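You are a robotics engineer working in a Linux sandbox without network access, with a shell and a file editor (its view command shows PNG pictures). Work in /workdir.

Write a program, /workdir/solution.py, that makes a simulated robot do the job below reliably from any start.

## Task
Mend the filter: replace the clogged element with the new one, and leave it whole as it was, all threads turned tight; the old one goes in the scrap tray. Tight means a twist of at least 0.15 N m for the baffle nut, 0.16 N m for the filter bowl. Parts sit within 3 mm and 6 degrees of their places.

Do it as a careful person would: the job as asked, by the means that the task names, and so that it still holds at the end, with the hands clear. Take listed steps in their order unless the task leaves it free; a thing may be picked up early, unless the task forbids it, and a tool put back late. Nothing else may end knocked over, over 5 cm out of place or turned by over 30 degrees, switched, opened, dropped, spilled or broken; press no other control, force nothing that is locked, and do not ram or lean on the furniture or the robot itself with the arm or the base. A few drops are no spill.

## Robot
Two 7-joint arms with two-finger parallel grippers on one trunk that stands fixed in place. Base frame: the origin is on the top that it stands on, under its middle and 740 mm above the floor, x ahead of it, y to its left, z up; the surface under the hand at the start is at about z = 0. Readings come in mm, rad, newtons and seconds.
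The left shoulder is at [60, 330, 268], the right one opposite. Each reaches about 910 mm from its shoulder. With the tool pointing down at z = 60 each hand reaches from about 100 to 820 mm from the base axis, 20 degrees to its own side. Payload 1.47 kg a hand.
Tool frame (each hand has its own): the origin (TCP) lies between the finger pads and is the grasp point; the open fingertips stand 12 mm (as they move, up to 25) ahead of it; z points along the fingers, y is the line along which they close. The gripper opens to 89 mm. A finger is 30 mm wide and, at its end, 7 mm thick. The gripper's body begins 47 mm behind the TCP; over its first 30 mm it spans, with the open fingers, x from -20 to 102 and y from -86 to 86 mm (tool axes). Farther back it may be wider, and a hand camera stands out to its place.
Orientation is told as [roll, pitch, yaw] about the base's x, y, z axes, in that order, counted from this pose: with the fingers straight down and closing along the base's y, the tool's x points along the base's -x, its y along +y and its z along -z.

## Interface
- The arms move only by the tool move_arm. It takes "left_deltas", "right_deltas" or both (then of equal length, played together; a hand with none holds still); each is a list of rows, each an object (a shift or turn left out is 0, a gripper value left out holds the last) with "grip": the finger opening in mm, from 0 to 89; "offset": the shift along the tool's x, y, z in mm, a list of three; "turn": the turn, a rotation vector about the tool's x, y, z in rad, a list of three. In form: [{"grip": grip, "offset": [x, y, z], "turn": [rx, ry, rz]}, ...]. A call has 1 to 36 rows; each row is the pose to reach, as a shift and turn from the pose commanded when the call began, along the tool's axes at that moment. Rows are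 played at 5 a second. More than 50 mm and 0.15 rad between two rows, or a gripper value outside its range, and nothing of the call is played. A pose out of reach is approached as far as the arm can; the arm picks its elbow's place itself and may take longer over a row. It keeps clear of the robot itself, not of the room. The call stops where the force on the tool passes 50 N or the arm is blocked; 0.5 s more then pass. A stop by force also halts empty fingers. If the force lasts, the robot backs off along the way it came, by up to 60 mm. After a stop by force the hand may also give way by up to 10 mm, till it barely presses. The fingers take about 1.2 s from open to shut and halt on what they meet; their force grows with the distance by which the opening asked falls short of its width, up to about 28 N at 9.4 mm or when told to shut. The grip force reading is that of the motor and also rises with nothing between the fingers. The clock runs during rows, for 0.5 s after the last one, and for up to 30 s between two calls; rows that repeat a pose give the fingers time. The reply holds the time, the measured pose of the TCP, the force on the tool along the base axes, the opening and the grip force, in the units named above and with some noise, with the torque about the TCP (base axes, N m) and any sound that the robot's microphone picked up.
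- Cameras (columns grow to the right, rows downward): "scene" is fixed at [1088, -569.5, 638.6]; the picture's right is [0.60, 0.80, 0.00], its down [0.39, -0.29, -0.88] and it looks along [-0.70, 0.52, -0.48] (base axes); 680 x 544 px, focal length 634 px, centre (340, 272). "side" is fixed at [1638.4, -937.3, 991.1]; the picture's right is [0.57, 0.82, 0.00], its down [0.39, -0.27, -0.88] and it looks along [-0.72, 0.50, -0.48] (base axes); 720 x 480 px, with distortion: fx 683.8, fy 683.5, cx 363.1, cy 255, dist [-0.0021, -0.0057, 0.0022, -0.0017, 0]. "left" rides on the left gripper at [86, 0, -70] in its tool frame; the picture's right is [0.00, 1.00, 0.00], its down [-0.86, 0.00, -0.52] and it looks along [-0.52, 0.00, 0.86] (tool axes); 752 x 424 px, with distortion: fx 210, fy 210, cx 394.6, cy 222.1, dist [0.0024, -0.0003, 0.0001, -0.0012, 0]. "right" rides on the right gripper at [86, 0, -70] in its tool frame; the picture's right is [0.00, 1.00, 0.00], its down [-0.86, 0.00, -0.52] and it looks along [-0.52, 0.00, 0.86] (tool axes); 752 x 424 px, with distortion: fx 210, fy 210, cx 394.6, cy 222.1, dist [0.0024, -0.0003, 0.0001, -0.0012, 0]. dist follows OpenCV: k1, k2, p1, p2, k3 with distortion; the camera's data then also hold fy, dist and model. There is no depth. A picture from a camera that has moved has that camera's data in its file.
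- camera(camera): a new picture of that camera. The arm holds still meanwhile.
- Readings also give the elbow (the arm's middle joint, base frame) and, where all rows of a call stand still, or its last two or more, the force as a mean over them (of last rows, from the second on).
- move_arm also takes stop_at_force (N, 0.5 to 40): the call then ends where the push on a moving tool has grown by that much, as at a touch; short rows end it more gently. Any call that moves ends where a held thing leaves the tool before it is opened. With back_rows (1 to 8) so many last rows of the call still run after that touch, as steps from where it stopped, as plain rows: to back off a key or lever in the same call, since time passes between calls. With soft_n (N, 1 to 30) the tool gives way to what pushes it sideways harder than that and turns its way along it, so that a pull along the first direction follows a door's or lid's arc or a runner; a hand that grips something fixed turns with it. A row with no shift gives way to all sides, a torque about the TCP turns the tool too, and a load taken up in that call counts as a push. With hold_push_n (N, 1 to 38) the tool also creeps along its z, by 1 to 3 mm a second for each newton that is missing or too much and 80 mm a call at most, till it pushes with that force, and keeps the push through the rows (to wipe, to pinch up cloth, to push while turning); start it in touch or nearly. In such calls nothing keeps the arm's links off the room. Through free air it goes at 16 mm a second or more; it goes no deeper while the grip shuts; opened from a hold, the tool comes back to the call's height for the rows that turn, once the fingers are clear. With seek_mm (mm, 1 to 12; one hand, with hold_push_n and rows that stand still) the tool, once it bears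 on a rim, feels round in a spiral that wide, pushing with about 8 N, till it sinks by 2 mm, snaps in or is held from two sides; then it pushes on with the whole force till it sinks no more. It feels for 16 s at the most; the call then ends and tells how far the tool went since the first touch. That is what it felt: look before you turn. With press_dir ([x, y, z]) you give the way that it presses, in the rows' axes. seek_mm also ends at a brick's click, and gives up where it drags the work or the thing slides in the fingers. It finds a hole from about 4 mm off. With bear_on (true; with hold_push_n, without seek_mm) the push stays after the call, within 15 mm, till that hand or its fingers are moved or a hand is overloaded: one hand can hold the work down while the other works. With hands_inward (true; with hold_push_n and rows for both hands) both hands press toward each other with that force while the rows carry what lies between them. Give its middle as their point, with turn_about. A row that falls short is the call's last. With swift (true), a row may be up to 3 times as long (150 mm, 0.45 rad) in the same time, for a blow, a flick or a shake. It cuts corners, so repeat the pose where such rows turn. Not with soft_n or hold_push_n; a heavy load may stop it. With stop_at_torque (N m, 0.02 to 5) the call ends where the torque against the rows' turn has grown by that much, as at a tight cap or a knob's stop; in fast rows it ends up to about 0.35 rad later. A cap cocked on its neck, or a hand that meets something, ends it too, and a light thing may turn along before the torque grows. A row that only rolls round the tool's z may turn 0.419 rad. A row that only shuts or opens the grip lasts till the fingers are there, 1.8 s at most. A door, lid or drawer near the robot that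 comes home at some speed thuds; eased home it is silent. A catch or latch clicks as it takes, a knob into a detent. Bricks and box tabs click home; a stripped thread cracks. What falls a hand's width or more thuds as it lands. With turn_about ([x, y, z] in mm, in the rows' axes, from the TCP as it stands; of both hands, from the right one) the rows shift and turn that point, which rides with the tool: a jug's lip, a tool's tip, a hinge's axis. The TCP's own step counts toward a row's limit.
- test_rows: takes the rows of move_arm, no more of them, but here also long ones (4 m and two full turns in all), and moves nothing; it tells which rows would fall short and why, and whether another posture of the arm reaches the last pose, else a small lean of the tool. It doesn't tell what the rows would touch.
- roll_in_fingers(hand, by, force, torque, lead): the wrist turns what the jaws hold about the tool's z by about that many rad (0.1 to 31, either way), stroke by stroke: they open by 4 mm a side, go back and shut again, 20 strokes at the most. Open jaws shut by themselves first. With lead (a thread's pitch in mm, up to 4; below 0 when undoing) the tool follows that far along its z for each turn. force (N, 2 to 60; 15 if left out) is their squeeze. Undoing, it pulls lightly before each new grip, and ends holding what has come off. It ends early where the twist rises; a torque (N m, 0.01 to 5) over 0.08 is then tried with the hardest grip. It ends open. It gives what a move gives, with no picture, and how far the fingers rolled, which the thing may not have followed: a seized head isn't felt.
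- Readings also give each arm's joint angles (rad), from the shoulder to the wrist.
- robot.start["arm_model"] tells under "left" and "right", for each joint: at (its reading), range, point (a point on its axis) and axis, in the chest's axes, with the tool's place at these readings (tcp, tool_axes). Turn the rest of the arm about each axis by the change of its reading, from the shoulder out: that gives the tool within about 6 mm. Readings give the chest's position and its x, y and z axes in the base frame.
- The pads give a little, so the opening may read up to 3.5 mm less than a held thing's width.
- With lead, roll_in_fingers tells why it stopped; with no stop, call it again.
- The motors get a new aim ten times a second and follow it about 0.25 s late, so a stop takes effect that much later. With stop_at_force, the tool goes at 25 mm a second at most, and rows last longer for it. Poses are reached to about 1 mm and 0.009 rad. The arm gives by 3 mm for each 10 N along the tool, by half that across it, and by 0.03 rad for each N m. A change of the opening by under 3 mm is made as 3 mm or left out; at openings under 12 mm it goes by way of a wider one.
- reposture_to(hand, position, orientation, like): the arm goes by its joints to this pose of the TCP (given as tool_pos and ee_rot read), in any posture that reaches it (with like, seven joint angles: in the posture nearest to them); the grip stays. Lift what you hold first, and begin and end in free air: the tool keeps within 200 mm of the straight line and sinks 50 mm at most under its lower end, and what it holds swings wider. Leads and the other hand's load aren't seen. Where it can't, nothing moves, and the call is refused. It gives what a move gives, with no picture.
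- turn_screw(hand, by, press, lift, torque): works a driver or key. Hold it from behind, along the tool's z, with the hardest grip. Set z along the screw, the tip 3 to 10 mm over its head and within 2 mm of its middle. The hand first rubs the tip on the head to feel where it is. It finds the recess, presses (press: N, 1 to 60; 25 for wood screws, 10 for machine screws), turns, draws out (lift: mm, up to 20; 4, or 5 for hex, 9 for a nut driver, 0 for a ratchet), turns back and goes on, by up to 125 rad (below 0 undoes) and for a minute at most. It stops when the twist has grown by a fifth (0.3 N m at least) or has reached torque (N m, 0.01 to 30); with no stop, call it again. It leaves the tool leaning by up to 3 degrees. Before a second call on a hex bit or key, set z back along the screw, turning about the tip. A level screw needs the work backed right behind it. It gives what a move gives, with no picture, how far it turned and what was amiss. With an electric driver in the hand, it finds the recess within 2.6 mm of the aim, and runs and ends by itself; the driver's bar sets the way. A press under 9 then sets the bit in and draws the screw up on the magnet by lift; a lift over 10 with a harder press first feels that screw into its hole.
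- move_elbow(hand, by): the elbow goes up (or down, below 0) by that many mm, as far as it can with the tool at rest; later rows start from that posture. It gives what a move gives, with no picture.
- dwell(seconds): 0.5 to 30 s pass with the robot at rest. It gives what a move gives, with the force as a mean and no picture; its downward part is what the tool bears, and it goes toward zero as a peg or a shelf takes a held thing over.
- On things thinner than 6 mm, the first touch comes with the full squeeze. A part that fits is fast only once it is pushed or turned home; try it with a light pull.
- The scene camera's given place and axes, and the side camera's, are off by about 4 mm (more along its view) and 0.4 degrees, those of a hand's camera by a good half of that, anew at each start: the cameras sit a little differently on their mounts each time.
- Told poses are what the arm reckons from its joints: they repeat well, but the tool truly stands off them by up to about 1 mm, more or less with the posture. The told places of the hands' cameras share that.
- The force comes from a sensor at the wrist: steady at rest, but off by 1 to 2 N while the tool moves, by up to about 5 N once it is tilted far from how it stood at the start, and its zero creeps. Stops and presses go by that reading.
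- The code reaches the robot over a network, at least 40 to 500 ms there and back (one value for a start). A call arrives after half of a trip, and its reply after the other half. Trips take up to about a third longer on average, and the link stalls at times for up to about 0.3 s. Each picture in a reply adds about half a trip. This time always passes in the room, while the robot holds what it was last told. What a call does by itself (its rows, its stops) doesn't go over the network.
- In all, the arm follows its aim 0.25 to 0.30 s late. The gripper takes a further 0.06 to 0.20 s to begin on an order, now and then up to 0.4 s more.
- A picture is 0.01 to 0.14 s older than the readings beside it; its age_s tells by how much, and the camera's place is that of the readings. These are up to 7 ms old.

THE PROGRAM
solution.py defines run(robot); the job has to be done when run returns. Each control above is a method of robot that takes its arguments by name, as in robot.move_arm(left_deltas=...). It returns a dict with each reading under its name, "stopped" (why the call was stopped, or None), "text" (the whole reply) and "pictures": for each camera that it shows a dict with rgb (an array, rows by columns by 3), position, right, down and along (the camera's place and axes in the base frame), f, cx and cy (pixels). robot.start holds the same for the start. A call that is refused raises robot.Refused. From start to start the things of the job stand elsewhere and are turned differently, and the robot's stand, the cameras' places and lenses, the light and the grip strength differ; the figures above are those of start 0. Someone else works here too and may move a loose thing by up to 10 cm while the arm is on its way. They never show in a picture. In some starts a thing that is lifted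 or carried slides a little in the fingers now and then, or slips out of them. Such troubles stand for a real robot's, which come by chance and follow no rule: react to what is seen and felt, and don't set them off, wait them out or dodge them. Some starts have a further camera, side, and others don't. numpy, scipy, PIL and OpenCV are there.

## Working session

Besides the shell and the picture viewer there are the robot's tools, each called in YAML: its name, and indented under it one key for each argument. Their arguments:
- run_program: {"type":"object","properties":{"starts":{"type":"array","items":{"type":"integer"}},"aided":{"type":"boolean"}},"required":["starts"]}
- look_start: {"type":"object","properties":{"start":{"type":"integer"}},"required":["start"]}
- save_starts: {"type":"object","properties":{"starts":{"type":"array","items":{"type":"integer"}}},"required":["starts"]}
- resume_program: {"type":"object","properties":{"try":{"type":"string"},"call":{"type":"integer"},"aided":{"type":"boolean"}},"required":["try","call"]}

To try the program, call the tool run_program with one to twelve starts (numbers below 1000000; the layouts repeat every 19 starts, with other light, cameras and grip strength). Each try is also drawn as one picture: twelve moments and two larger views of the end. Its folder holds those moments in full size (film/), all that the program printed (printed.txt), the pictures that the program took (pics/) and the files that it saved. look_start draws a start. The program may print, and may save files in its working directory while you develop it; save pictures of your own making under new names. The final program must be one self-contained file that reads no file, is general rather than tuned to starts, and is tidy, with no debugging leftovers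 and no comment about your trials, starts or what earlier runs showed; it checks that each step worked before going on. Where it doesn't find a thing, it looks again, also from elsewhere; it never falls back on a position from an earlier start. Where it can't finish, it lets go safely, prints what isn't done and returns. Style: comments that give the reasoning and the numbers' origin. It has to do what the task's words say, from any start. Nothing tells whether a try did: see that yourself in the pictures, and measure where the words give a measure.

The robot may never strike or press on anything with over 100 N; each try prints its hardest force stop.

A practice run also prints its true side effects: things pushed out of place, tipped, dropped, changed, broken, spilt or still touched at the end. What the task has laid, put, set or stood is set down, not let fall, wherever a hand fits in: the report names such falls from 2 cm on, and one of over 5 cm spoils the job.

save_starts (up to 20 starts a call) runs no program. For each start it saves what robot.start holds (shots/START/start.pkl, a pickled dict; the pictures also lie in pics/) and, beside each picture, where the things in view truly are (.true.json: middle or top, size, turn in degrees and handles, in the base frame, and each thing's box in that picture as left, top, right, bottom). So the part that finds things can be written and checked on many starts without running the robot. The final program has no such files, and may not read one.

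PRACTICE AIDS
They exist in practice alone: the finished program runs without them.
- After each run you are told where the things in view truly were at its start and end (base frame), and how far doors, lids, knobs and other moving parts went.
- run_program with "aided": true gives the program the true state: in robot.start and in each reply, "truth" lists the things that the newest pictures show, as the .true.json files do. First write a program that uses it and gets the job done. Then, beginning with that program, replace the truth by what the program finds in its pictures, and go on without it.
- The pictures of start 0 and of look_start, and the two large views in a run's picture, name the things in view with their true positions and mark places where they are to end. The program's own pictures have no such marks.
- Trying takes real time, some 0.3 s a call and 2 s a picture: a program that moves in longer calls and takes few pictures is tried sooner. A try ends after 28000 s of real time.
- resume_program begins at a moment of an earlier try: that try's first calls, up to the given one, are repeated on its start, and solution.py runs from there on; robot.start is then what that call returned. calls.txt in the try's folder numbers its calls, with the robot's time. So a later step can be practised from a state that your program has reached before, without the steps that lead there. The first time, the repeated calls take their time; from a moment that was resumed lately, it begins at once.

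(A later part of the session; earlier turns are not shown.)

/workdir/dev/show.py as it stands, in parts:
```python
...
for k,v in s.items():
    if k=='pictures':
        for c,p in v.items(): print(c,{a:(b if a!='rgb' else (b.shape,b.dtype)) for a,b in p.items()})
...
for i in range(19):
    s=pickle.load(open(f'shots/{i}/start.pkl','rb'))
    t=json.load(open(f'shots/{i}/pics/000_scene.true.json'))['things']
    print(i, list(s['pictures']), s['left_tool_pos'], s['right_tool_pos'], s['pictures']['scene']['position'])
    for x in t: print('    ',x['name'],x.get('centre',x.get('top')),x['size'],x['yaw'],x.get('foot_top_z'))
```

View /workdir/dev/a.png

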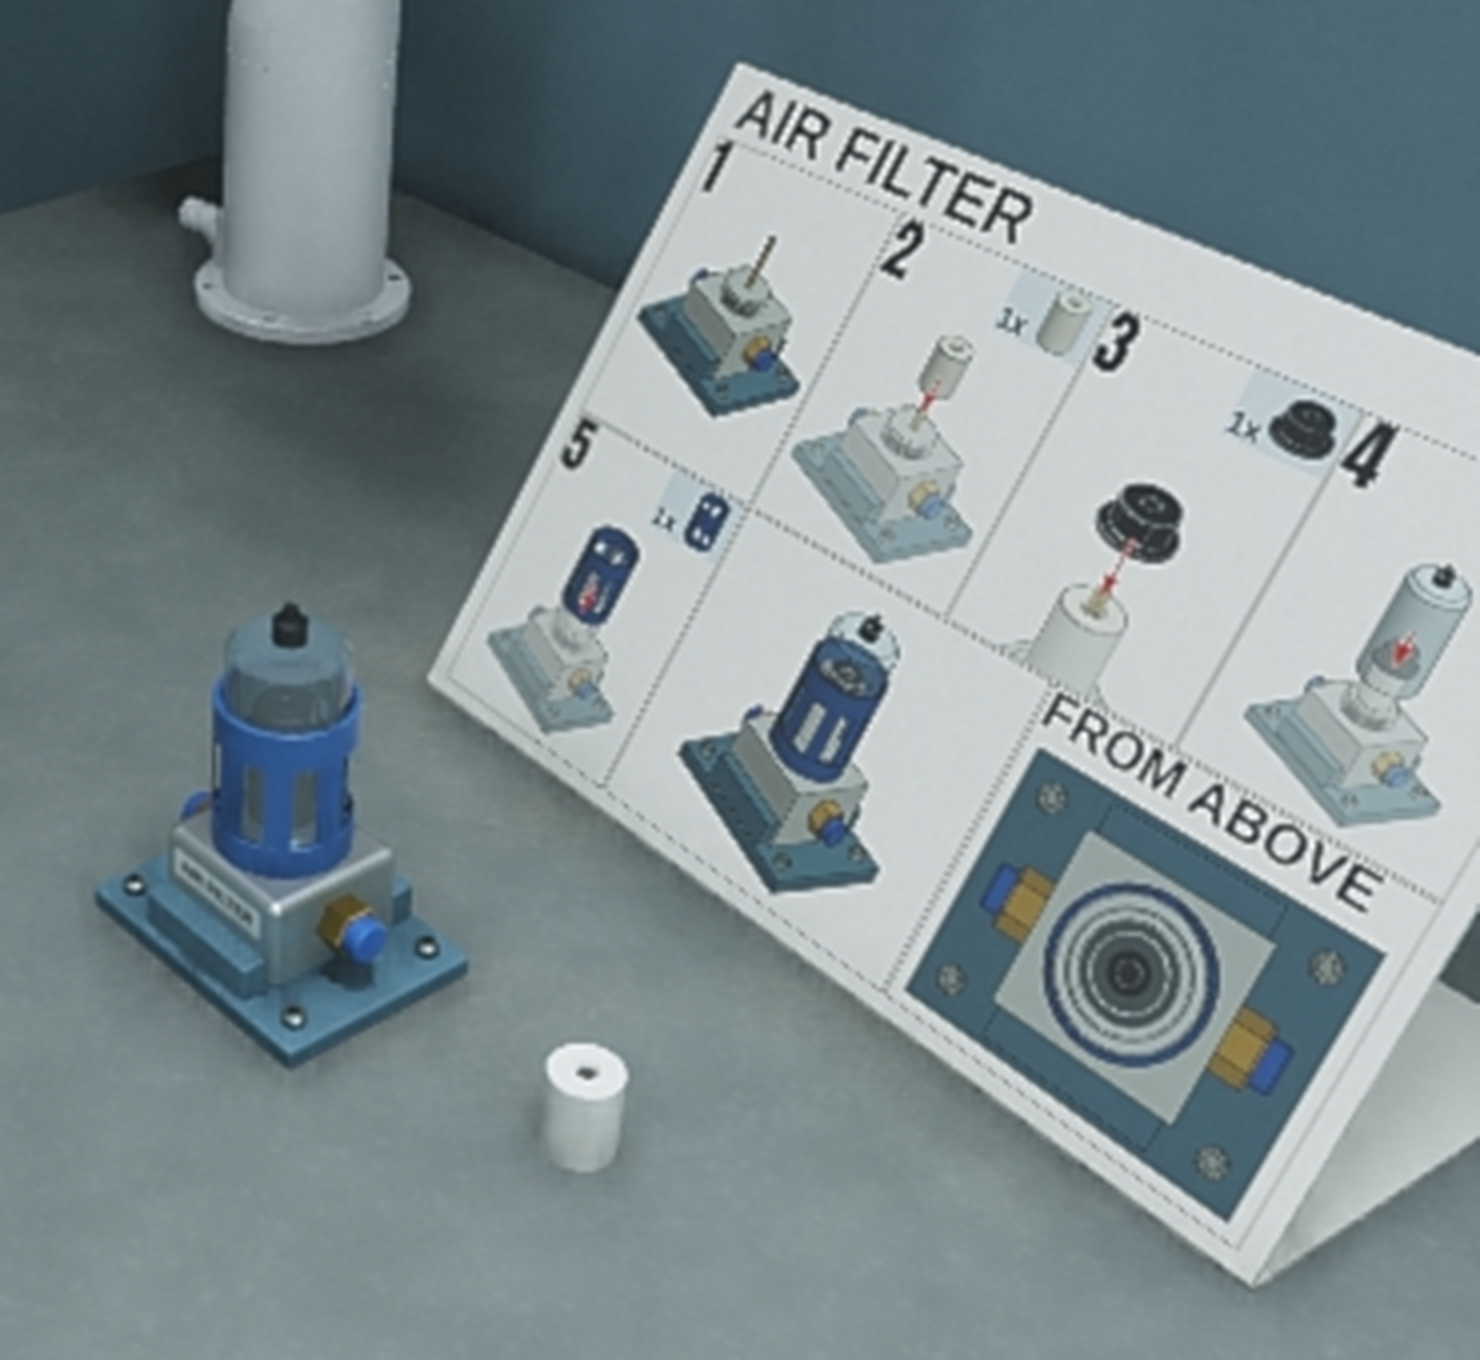

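View /workdir/dev/b.png

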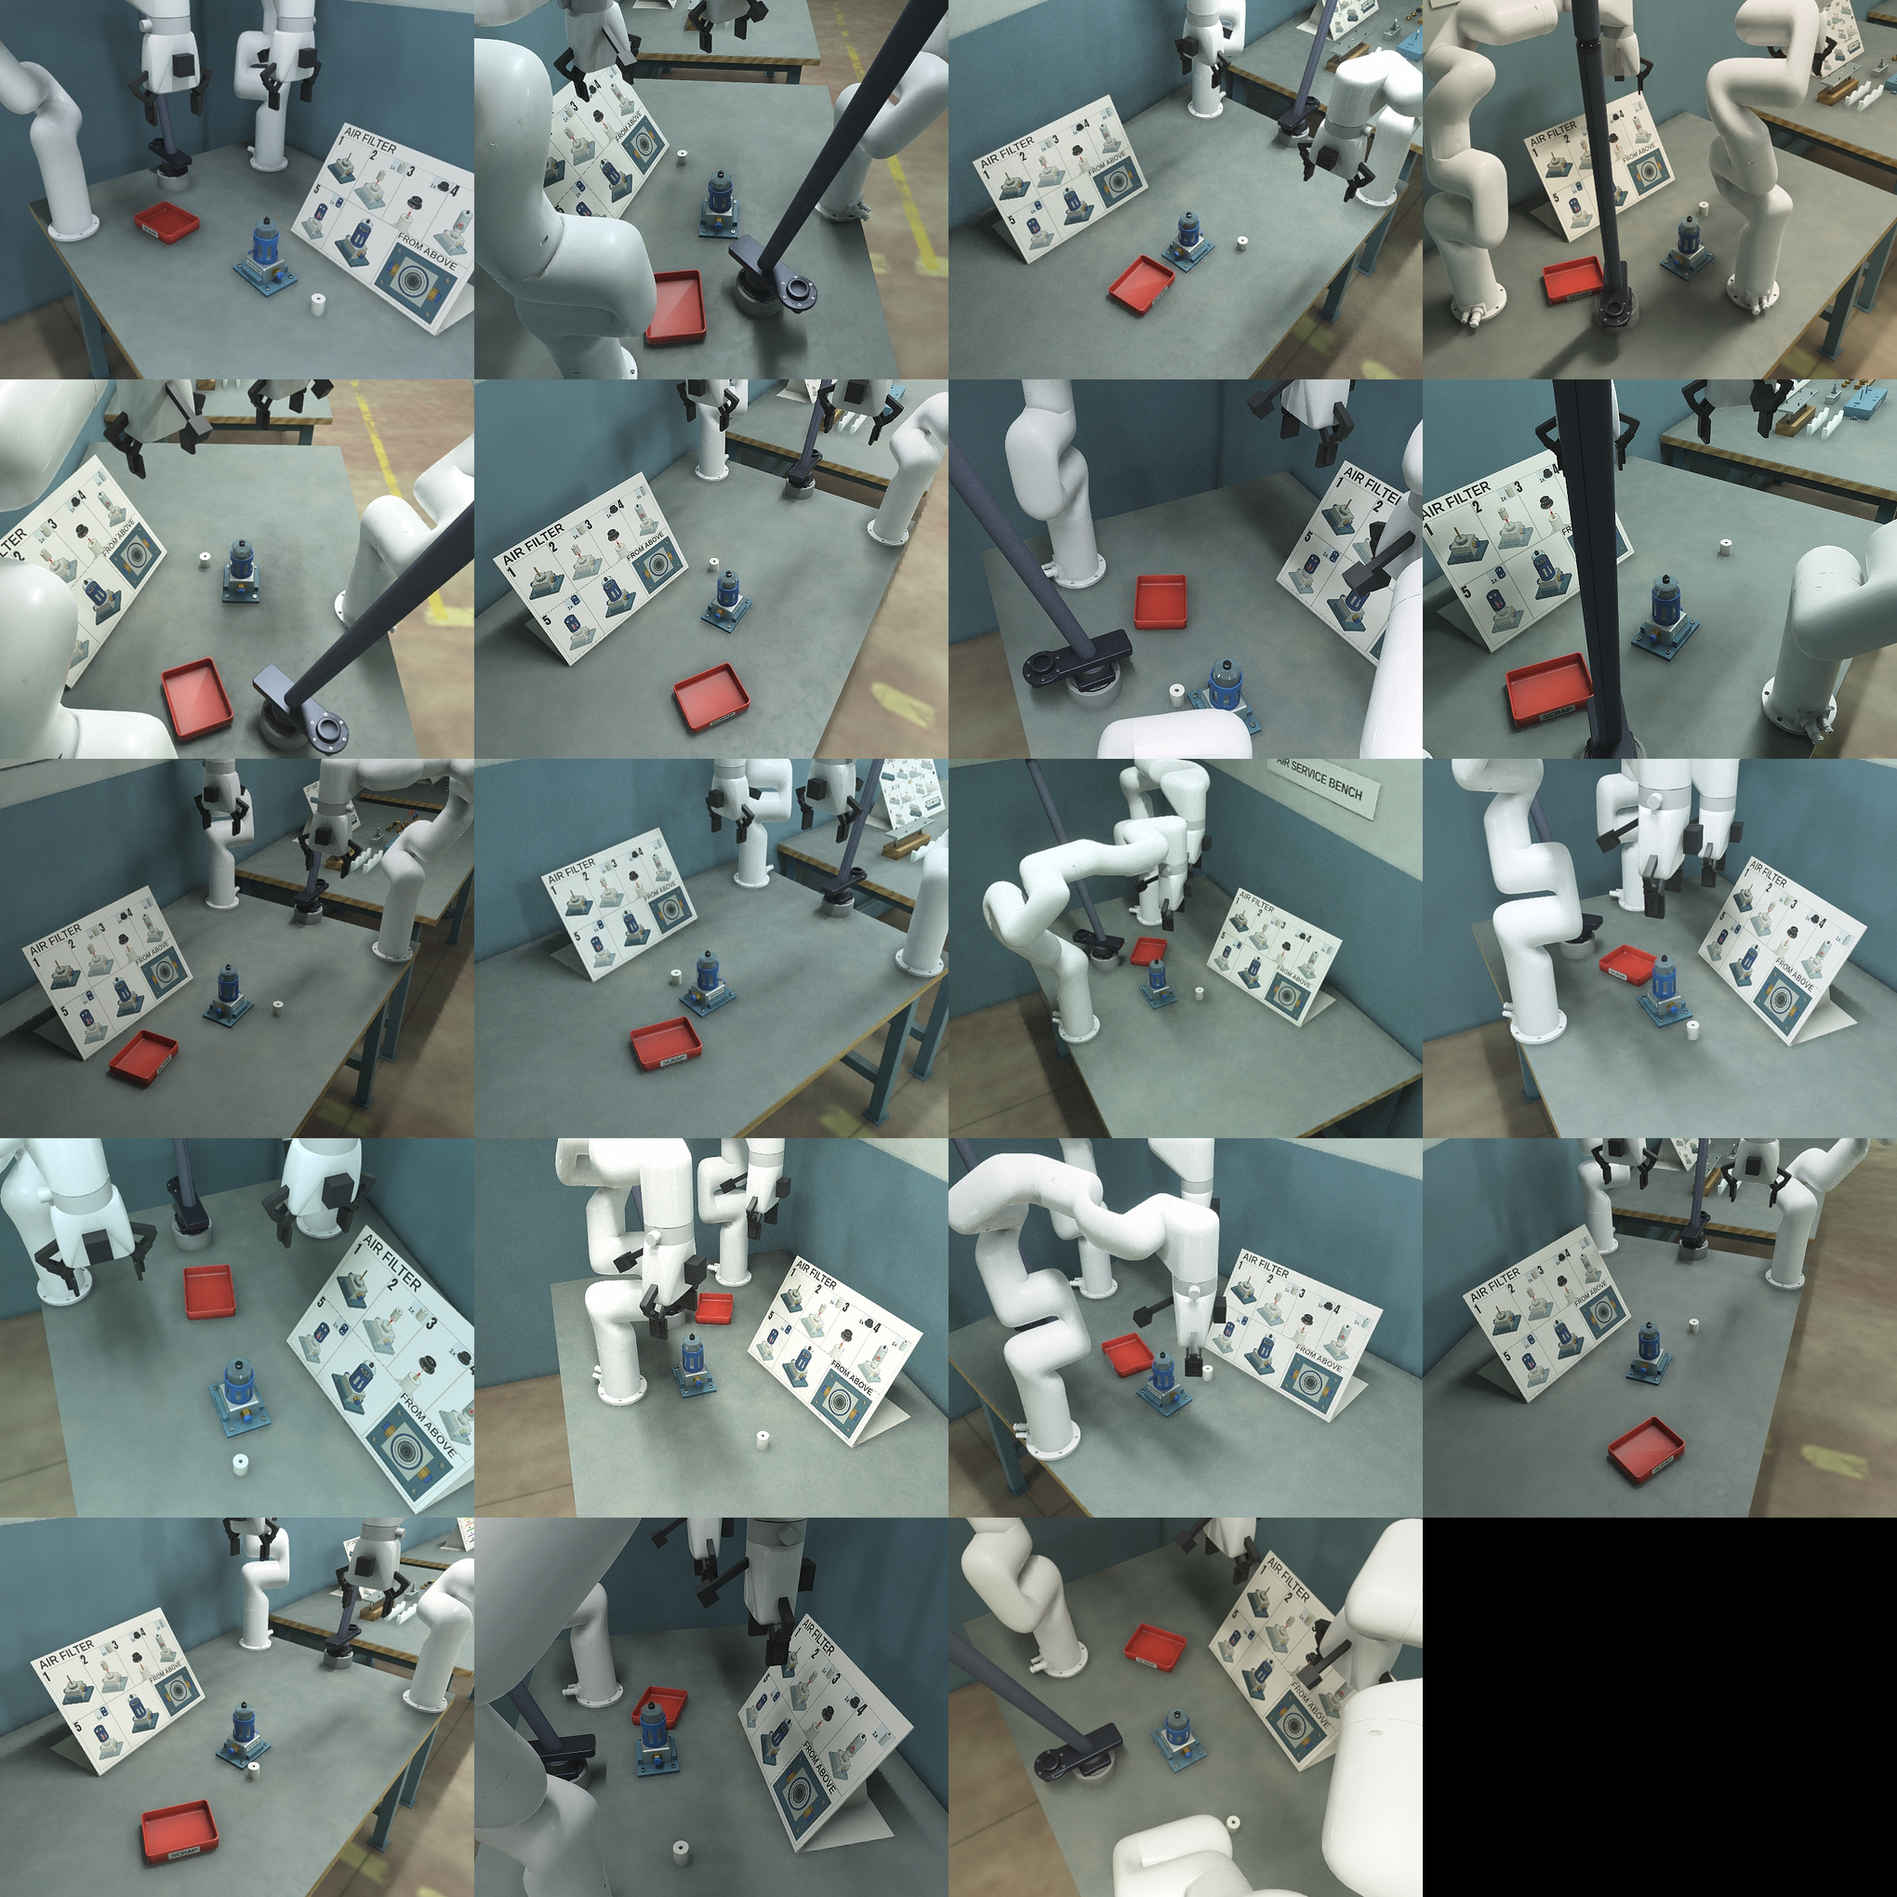

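```bash
cd /workdir; cat > dev/plan.py <<'E'
import pickle, json, numpy as np, cv2, glob
W=np.full((4*480,5*400,3),255,np.uint8)
for i in range(19):
    s=pickle.load(open(f'shots/{i}/start.pkl','rb'))
    T={}
    for f in glob.glob(f'shots/{i}/pics/*.true.json'):
        for x in json.load(open(f))['things']: T[x['name']]=x
    im=np.full((480,400,3),255,np.uint8)
    def P(p): return (int(200-p[1]/3),int(400-p[0]/3))
    def rect(x,col):
        c=np.array(x.get('centre',x.get('top'))[:2]);a=np.radians(x['yaw']);u=np.array([np.cos(a),np.sin(a)]);v=np.array([-u[1],u[0]])
        pts=[P(c+u*x['size'][0]/2*p+v*x['size'][1]/2*q) for p,q in((1,1),(1,-1),(-1,-1),(-1,1))]
        cv2.polylines(im,[np.array(pts)],True,col,2)
        cv2.line(im,P(c),P(c+v*x['size'][1]/2),col,1)
    rect(T['leaflet'],(0,0,0));rect(T['filter scrap'],(0,0,255))
    g=dict(T['bowl guard']);g['size']=[110,90];rect(g,(255,0,0))
    cv2.circle(im,P(T['new element']['centre']),5,(0,160,0),-1)
    for y in(330,-330):cv2.circle(im,P((60,y)),20,(90,90,90),2)
    cv2.circle(im,P((0,0)),15,(90,0,90),2)
    for h in('left','right'):cv2.drawMarker(im,P(s[h+'_tool_pos']),(0,150,255))
    cv2.putText(im,str(i),(10,30),0,1,(0,0,0),2)
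    cv2.rectangle(im,(0,0),(399,479),(0,0,0))
    W[i//5*480:i//5*480+480,i%5*400:i%5*400+400]=im
    print(i,T['leaflet']['centre'],T['leaflet']['yaw'], [ (h,s[h+'_ee_rot']) for h in ('left','right')], s['pictures']['left']['f'],s['pictures']['right']['f'],s['pictures']['right']['rgb'].shape, s['pictures']['right']['cx'], s['pictures']['right']['cy'],s['pictures']['right'].get('dist'), s['chest position'])
cv2.imwrite('dev/a.png',W)
from PIL import Image
W=Image.new('RGB',(752*4,424*5))
for i in range(19):
    W.paste(Image.open(f'shots/{i}/pics/000_right.png'),(i%4*752,i//4*424))
W.resize((2000,1410),Image.LANCZOS).save('dev/b.png')
E
python3 dev/plan.py
```

```text
0 [623.0, 190.0, 133.0] -4.0 [('left', [0.0, 0.0, 0.0]), ('right', [0.0, -0.002, 0.0])] 210.0 210.0 (424, 752, 3) 394.6 222.1 [ 0.0024 -0.0003  0.0001 -0.0012  0.    ] [-0.0, 0.1, 268.2]
1 [490.0, 75.0, 133.0] -60.0 [('left', [0.0, -0.002, 0.0]), ('right', [0.0, 0.0, 0.0])] 210.0 210.0 (424, 752, 3) 394.6 222.1 [ 0.0024 -0.0003  0.0001 -0.0012  0.    ] [-0.1, -0.1, 268.1]Traceback (most recent call last):
  File "/workdir/dev/plan.py", line 15, in <module>
    rect(T['leaflet'],(0,0,0));rect(T['filter scrap'],(0,0,255))
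         ~^^^^^^^^^^^
KeyError: 'leaflet'
```

View /workdir/dev/a.png

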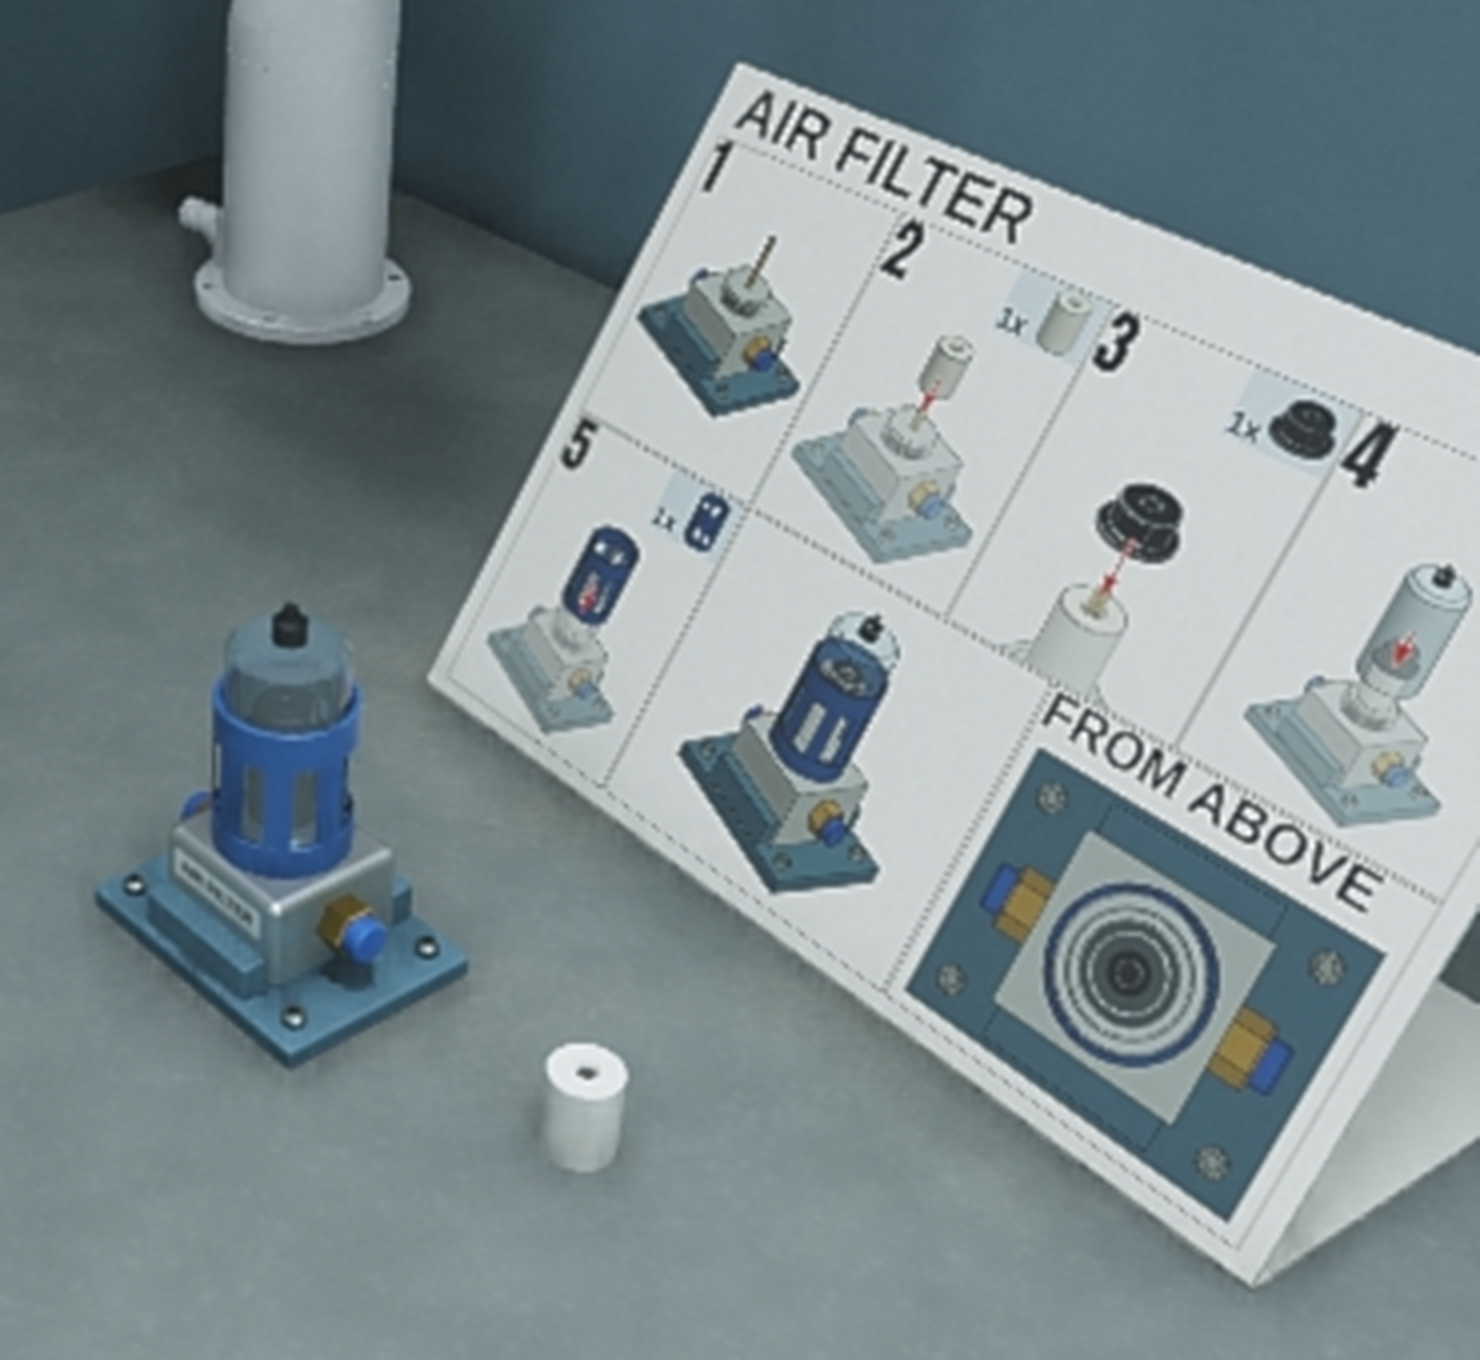

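View /workdir/dev/b.png

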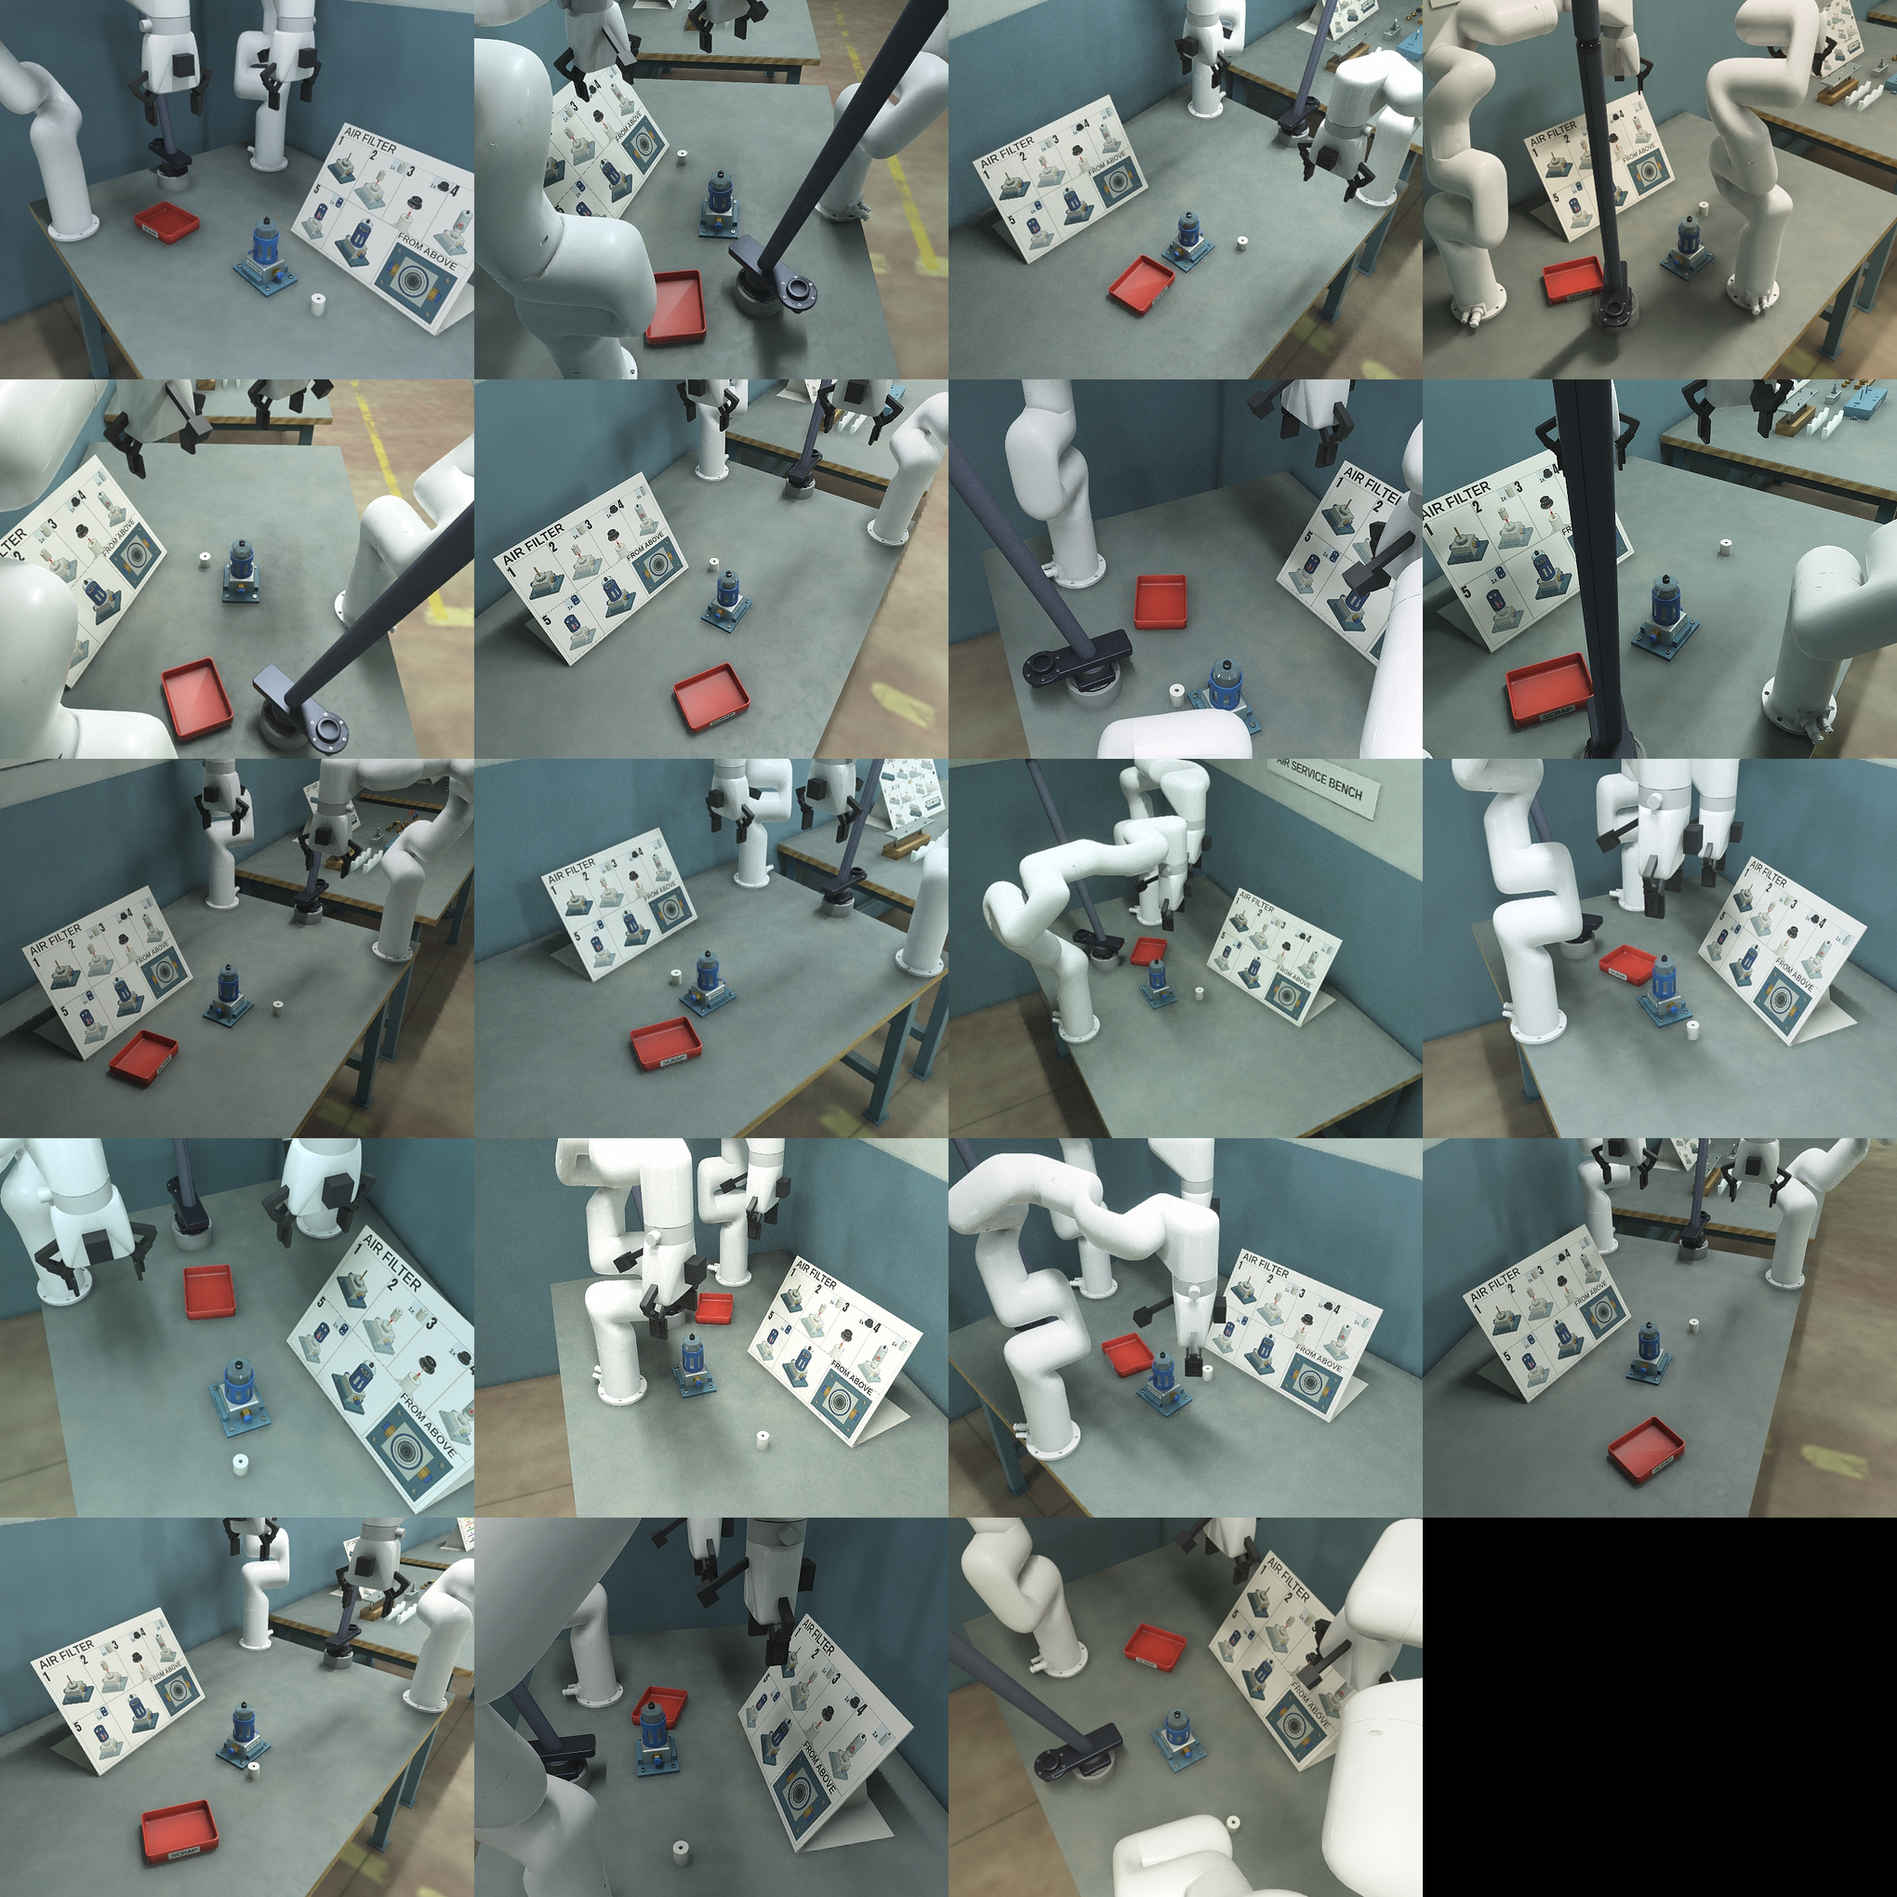

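```bash
cd /workdir; sed -i "s/    rect(T\['leaflet'\],(0,0,0));rect/    T.setdefault('leaflet',{'centre':[0,0,0],'yaw':0,'size':[1,1]});rect(T['leaflet'],(0,0,0));rect/" dev/plan.py; sed -i "s/cv2.imwrite('dev\/a.png',W)/cv2.imwrite('dev\/a.png',cv2.resize(W,None,fx=.7,fy=.7,interpolation=cv2.INTER_AREA))/; s/(2000,1410)/(1600,1128)/" dev/plan.py;  python3 dev/plan.py | cut -c1-220
```

```text
0 [623.0, 190.0, 133.0] -4.0 [('left', [0.0, 0.0, 0.0]), ('right', [0.0, -0.002, 0.0])] 210.0 210.0 (424, 752, 3) 394.6 222.1 [ 0.0024 -0.0003  0.0001 -0.0012  0.    ] [-0.0, 0.1, 268.2]
1 [490.0, 75.0, 133.0] -60.0 [('left', [0.0, -0.002, 0.0]), ('right', [0.0, 0.0, 0.0])] 210.0 210.0 (424, 752, 3) 394.6 222.1 [ 0.0024 -0.0003  0.0001 -0.0012  0.    ] [-0.1, -0.1, 268.1]
2 [0, 0, 0] 0 [('left', [0.0, 0.0, 0.0]), ('right', [-0.004, -0.004, -0.003])] 210.0 210.0 (424, 752, 3) 394.6 222.1 [ 0.0024 -0.0003  0.0001 -0.0012  0.    ] [-0.2, -0.0, 267.9]
3 [474.0, 41.0, 133.0] -48.0 [('left', [-0.004, 0.0, 0.003]), ('right', [0.0, 0.002, -0.002])] 210.0 210.0 (424, 752, 3) 394.6 222.1 [ 0.0024 -0.0003  0.0001 -0.0012  0.    ] [0.2, -0.1, 267.9]
4 [524.0, 116.0, 133.0] -65.0 [('left', [0.0, 0.0, 0.0]), ('right', [0.0, 0.0, 0.0])] 210.0 210.0 (424, 752, 3) 394.6 222.1 [ 0.0024 -0.0003  0.0001 -0.0012  0.    ] [0.1, -0.1, 268.0]
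5 [0, 0, 0] 0 [('left', [0.002, 0.002, 0.0]), ('right', [0.0, 0.0, -0.002])] 210.0 210.0 (424, 752, 3) 394.6 222.1 [ 0.0024 -0.0003  0.0001 -0.0012  0.    ] [-0.0, 0.1, 267.9]
6 [590.0, -84.0, 133.0] -80.0 [('left', [0.0, 0.0, 0.0]), ('right', [0.0, 0.0, 0.0])] 210.0 210.0 (424, 752, 3) 394.6 222.1 [ 0.0024 -0.0003  0.0001 -0.0012  0.    ] [0.1, 0.0, 268.0]
7 [510.0, 89.0, 133.0] -51.0 [('left', [0.0, 0.0, 0.0]), ('right', [0.0, 0.0, 0.0])] 210.0 210.0 (424, 752, 3) 394.6 222.1 [ 0.0024 -0.0003  0.0001 -0.0012  0.    ] [0.1, 0.3, 268.0]
8 [0, 0, 0] 0 [('left', [-0.002, 0.0, 0.0]), ('right', [0.0, 0.0, 0.0])] 210.0 210.0 (424, 752, 3) 394.6 222.1 [ 0.0024 -0.0003  0.0001 -0.0012  0.    ] [-0.1, -0.2, 268.1]
9 [592.0, -322.0, 133.0] -171.0 [('left', [0.0, 0.0, 0.0]), ('right', [-0.003, -0.003, 0.001])] 210.0 210.0 (424, 752, 3) 394.6 222.1 [ 0.0024 -0.0003  0.0001 -0.0012  0.    ] [-0.1, 0.0, 268.1]
10 [586.0, 61.0, 133.0] -31.0 [('left', [0.0, 0.0, 0.0]), ('right', [0.0, 0.0, 0.0])] 210.0 210.0 (424, 752, 3) 394.6 222.1 [ 0.0024 -0.0003  0.0001 -0.0012  0.    ] [-0.1, -0.2, 267.8]
11 [540.0, -8.0, 133.0] -48.0 [('left', [-0.002, 0.0, 0.0]), ('right', [0.0, 0.0, 0.0])] 210.0 210.0 (424, 752, 3) 394.6 222.1 [ 0.0024 -0.0003  0.0001 -0.0012  0.    ] [-0.0, 0.0, 268.1]
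12 [582.0, 218.0, 133.0] 8.0 [('left', [0.0, 0.002, 0.0]), ('right', [0.002, 0.0, 0.005])] 210.0 210.0 (424, 752, 3) 394.6 222.1 [ 0.0024 -0.0003  0.0001 -0.0012  0.    ] [-0.1, -0.0, 268.2]
13 [511.0, -69.0, 133.0] -32.0 [('left', [0.0, 0.0, 0.0]), ('right', [0.0, 0.0, 0.0])] 210.0 210.0 (424, 752, 3) 394.6 222.1 [ 0.0024 -0.0003  0.0001 -0.0012  0.    ] [0.1, 0.0, 268.0]
14 [633.0, -49.0, 133.0] -43.0 [('left', [0.0, 0.0, -0.002]), ('right', [0.002, 0.0, -0.002])] 210.0 210.0 (424, 752, 3) 394.6 222.1 [ 0.0024 -0.0003  0.0001 -0.0012  0.    ] [-0.0, 0.0, 267.9]
15 [593.0, -217.0, 133.0] 165.0 [('left', [0.0, 0.0, -0.002]), ('right', [-0.002, 0.0, 0.0])] 210.0 210.0 (424, 752, 3) 394.6 222.1 [ 0.0024 -0.0003  0.0001 -0.0012  0.    ] [0.2, -0.1, 268.0]
16 [0, 0, 0] 0 [('left', [0.0, 0.0, 0.0]), ('right', [0.0, 0.0, -0.002])] 210.0 210.0 (424, 752, 3) 394.6 222.1 [ 0.0024 -0.0003  0.0001 -0.0012  0.    ] [-0.1, -0.0, 267.9]
17 [508.0, -39.0, 133.0] -89.0 [('left', [0.002, 0.005, 0.007]), ('right', [0.0, 0.0, 0.0])] 210.0 210.0 (424, 752, 3) 394.6 222.1 [ 0.0024 -0.0003  0.0001 -0.0012  0.    ] [0.0, -0.2, 268.1]
18 [501.0, -48.0, 133.0] -93.0 [('left', [0.0, -0.002, -0.001]), ('right', [0.0, 0.0, 0.0])] 210.0 210.0 (424, 752, 3) 394.6 222.1 [ 0.0024 -0.0003  0.0001 -0.0012  0.    ] [0.0, -0.2, 268.0]
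```

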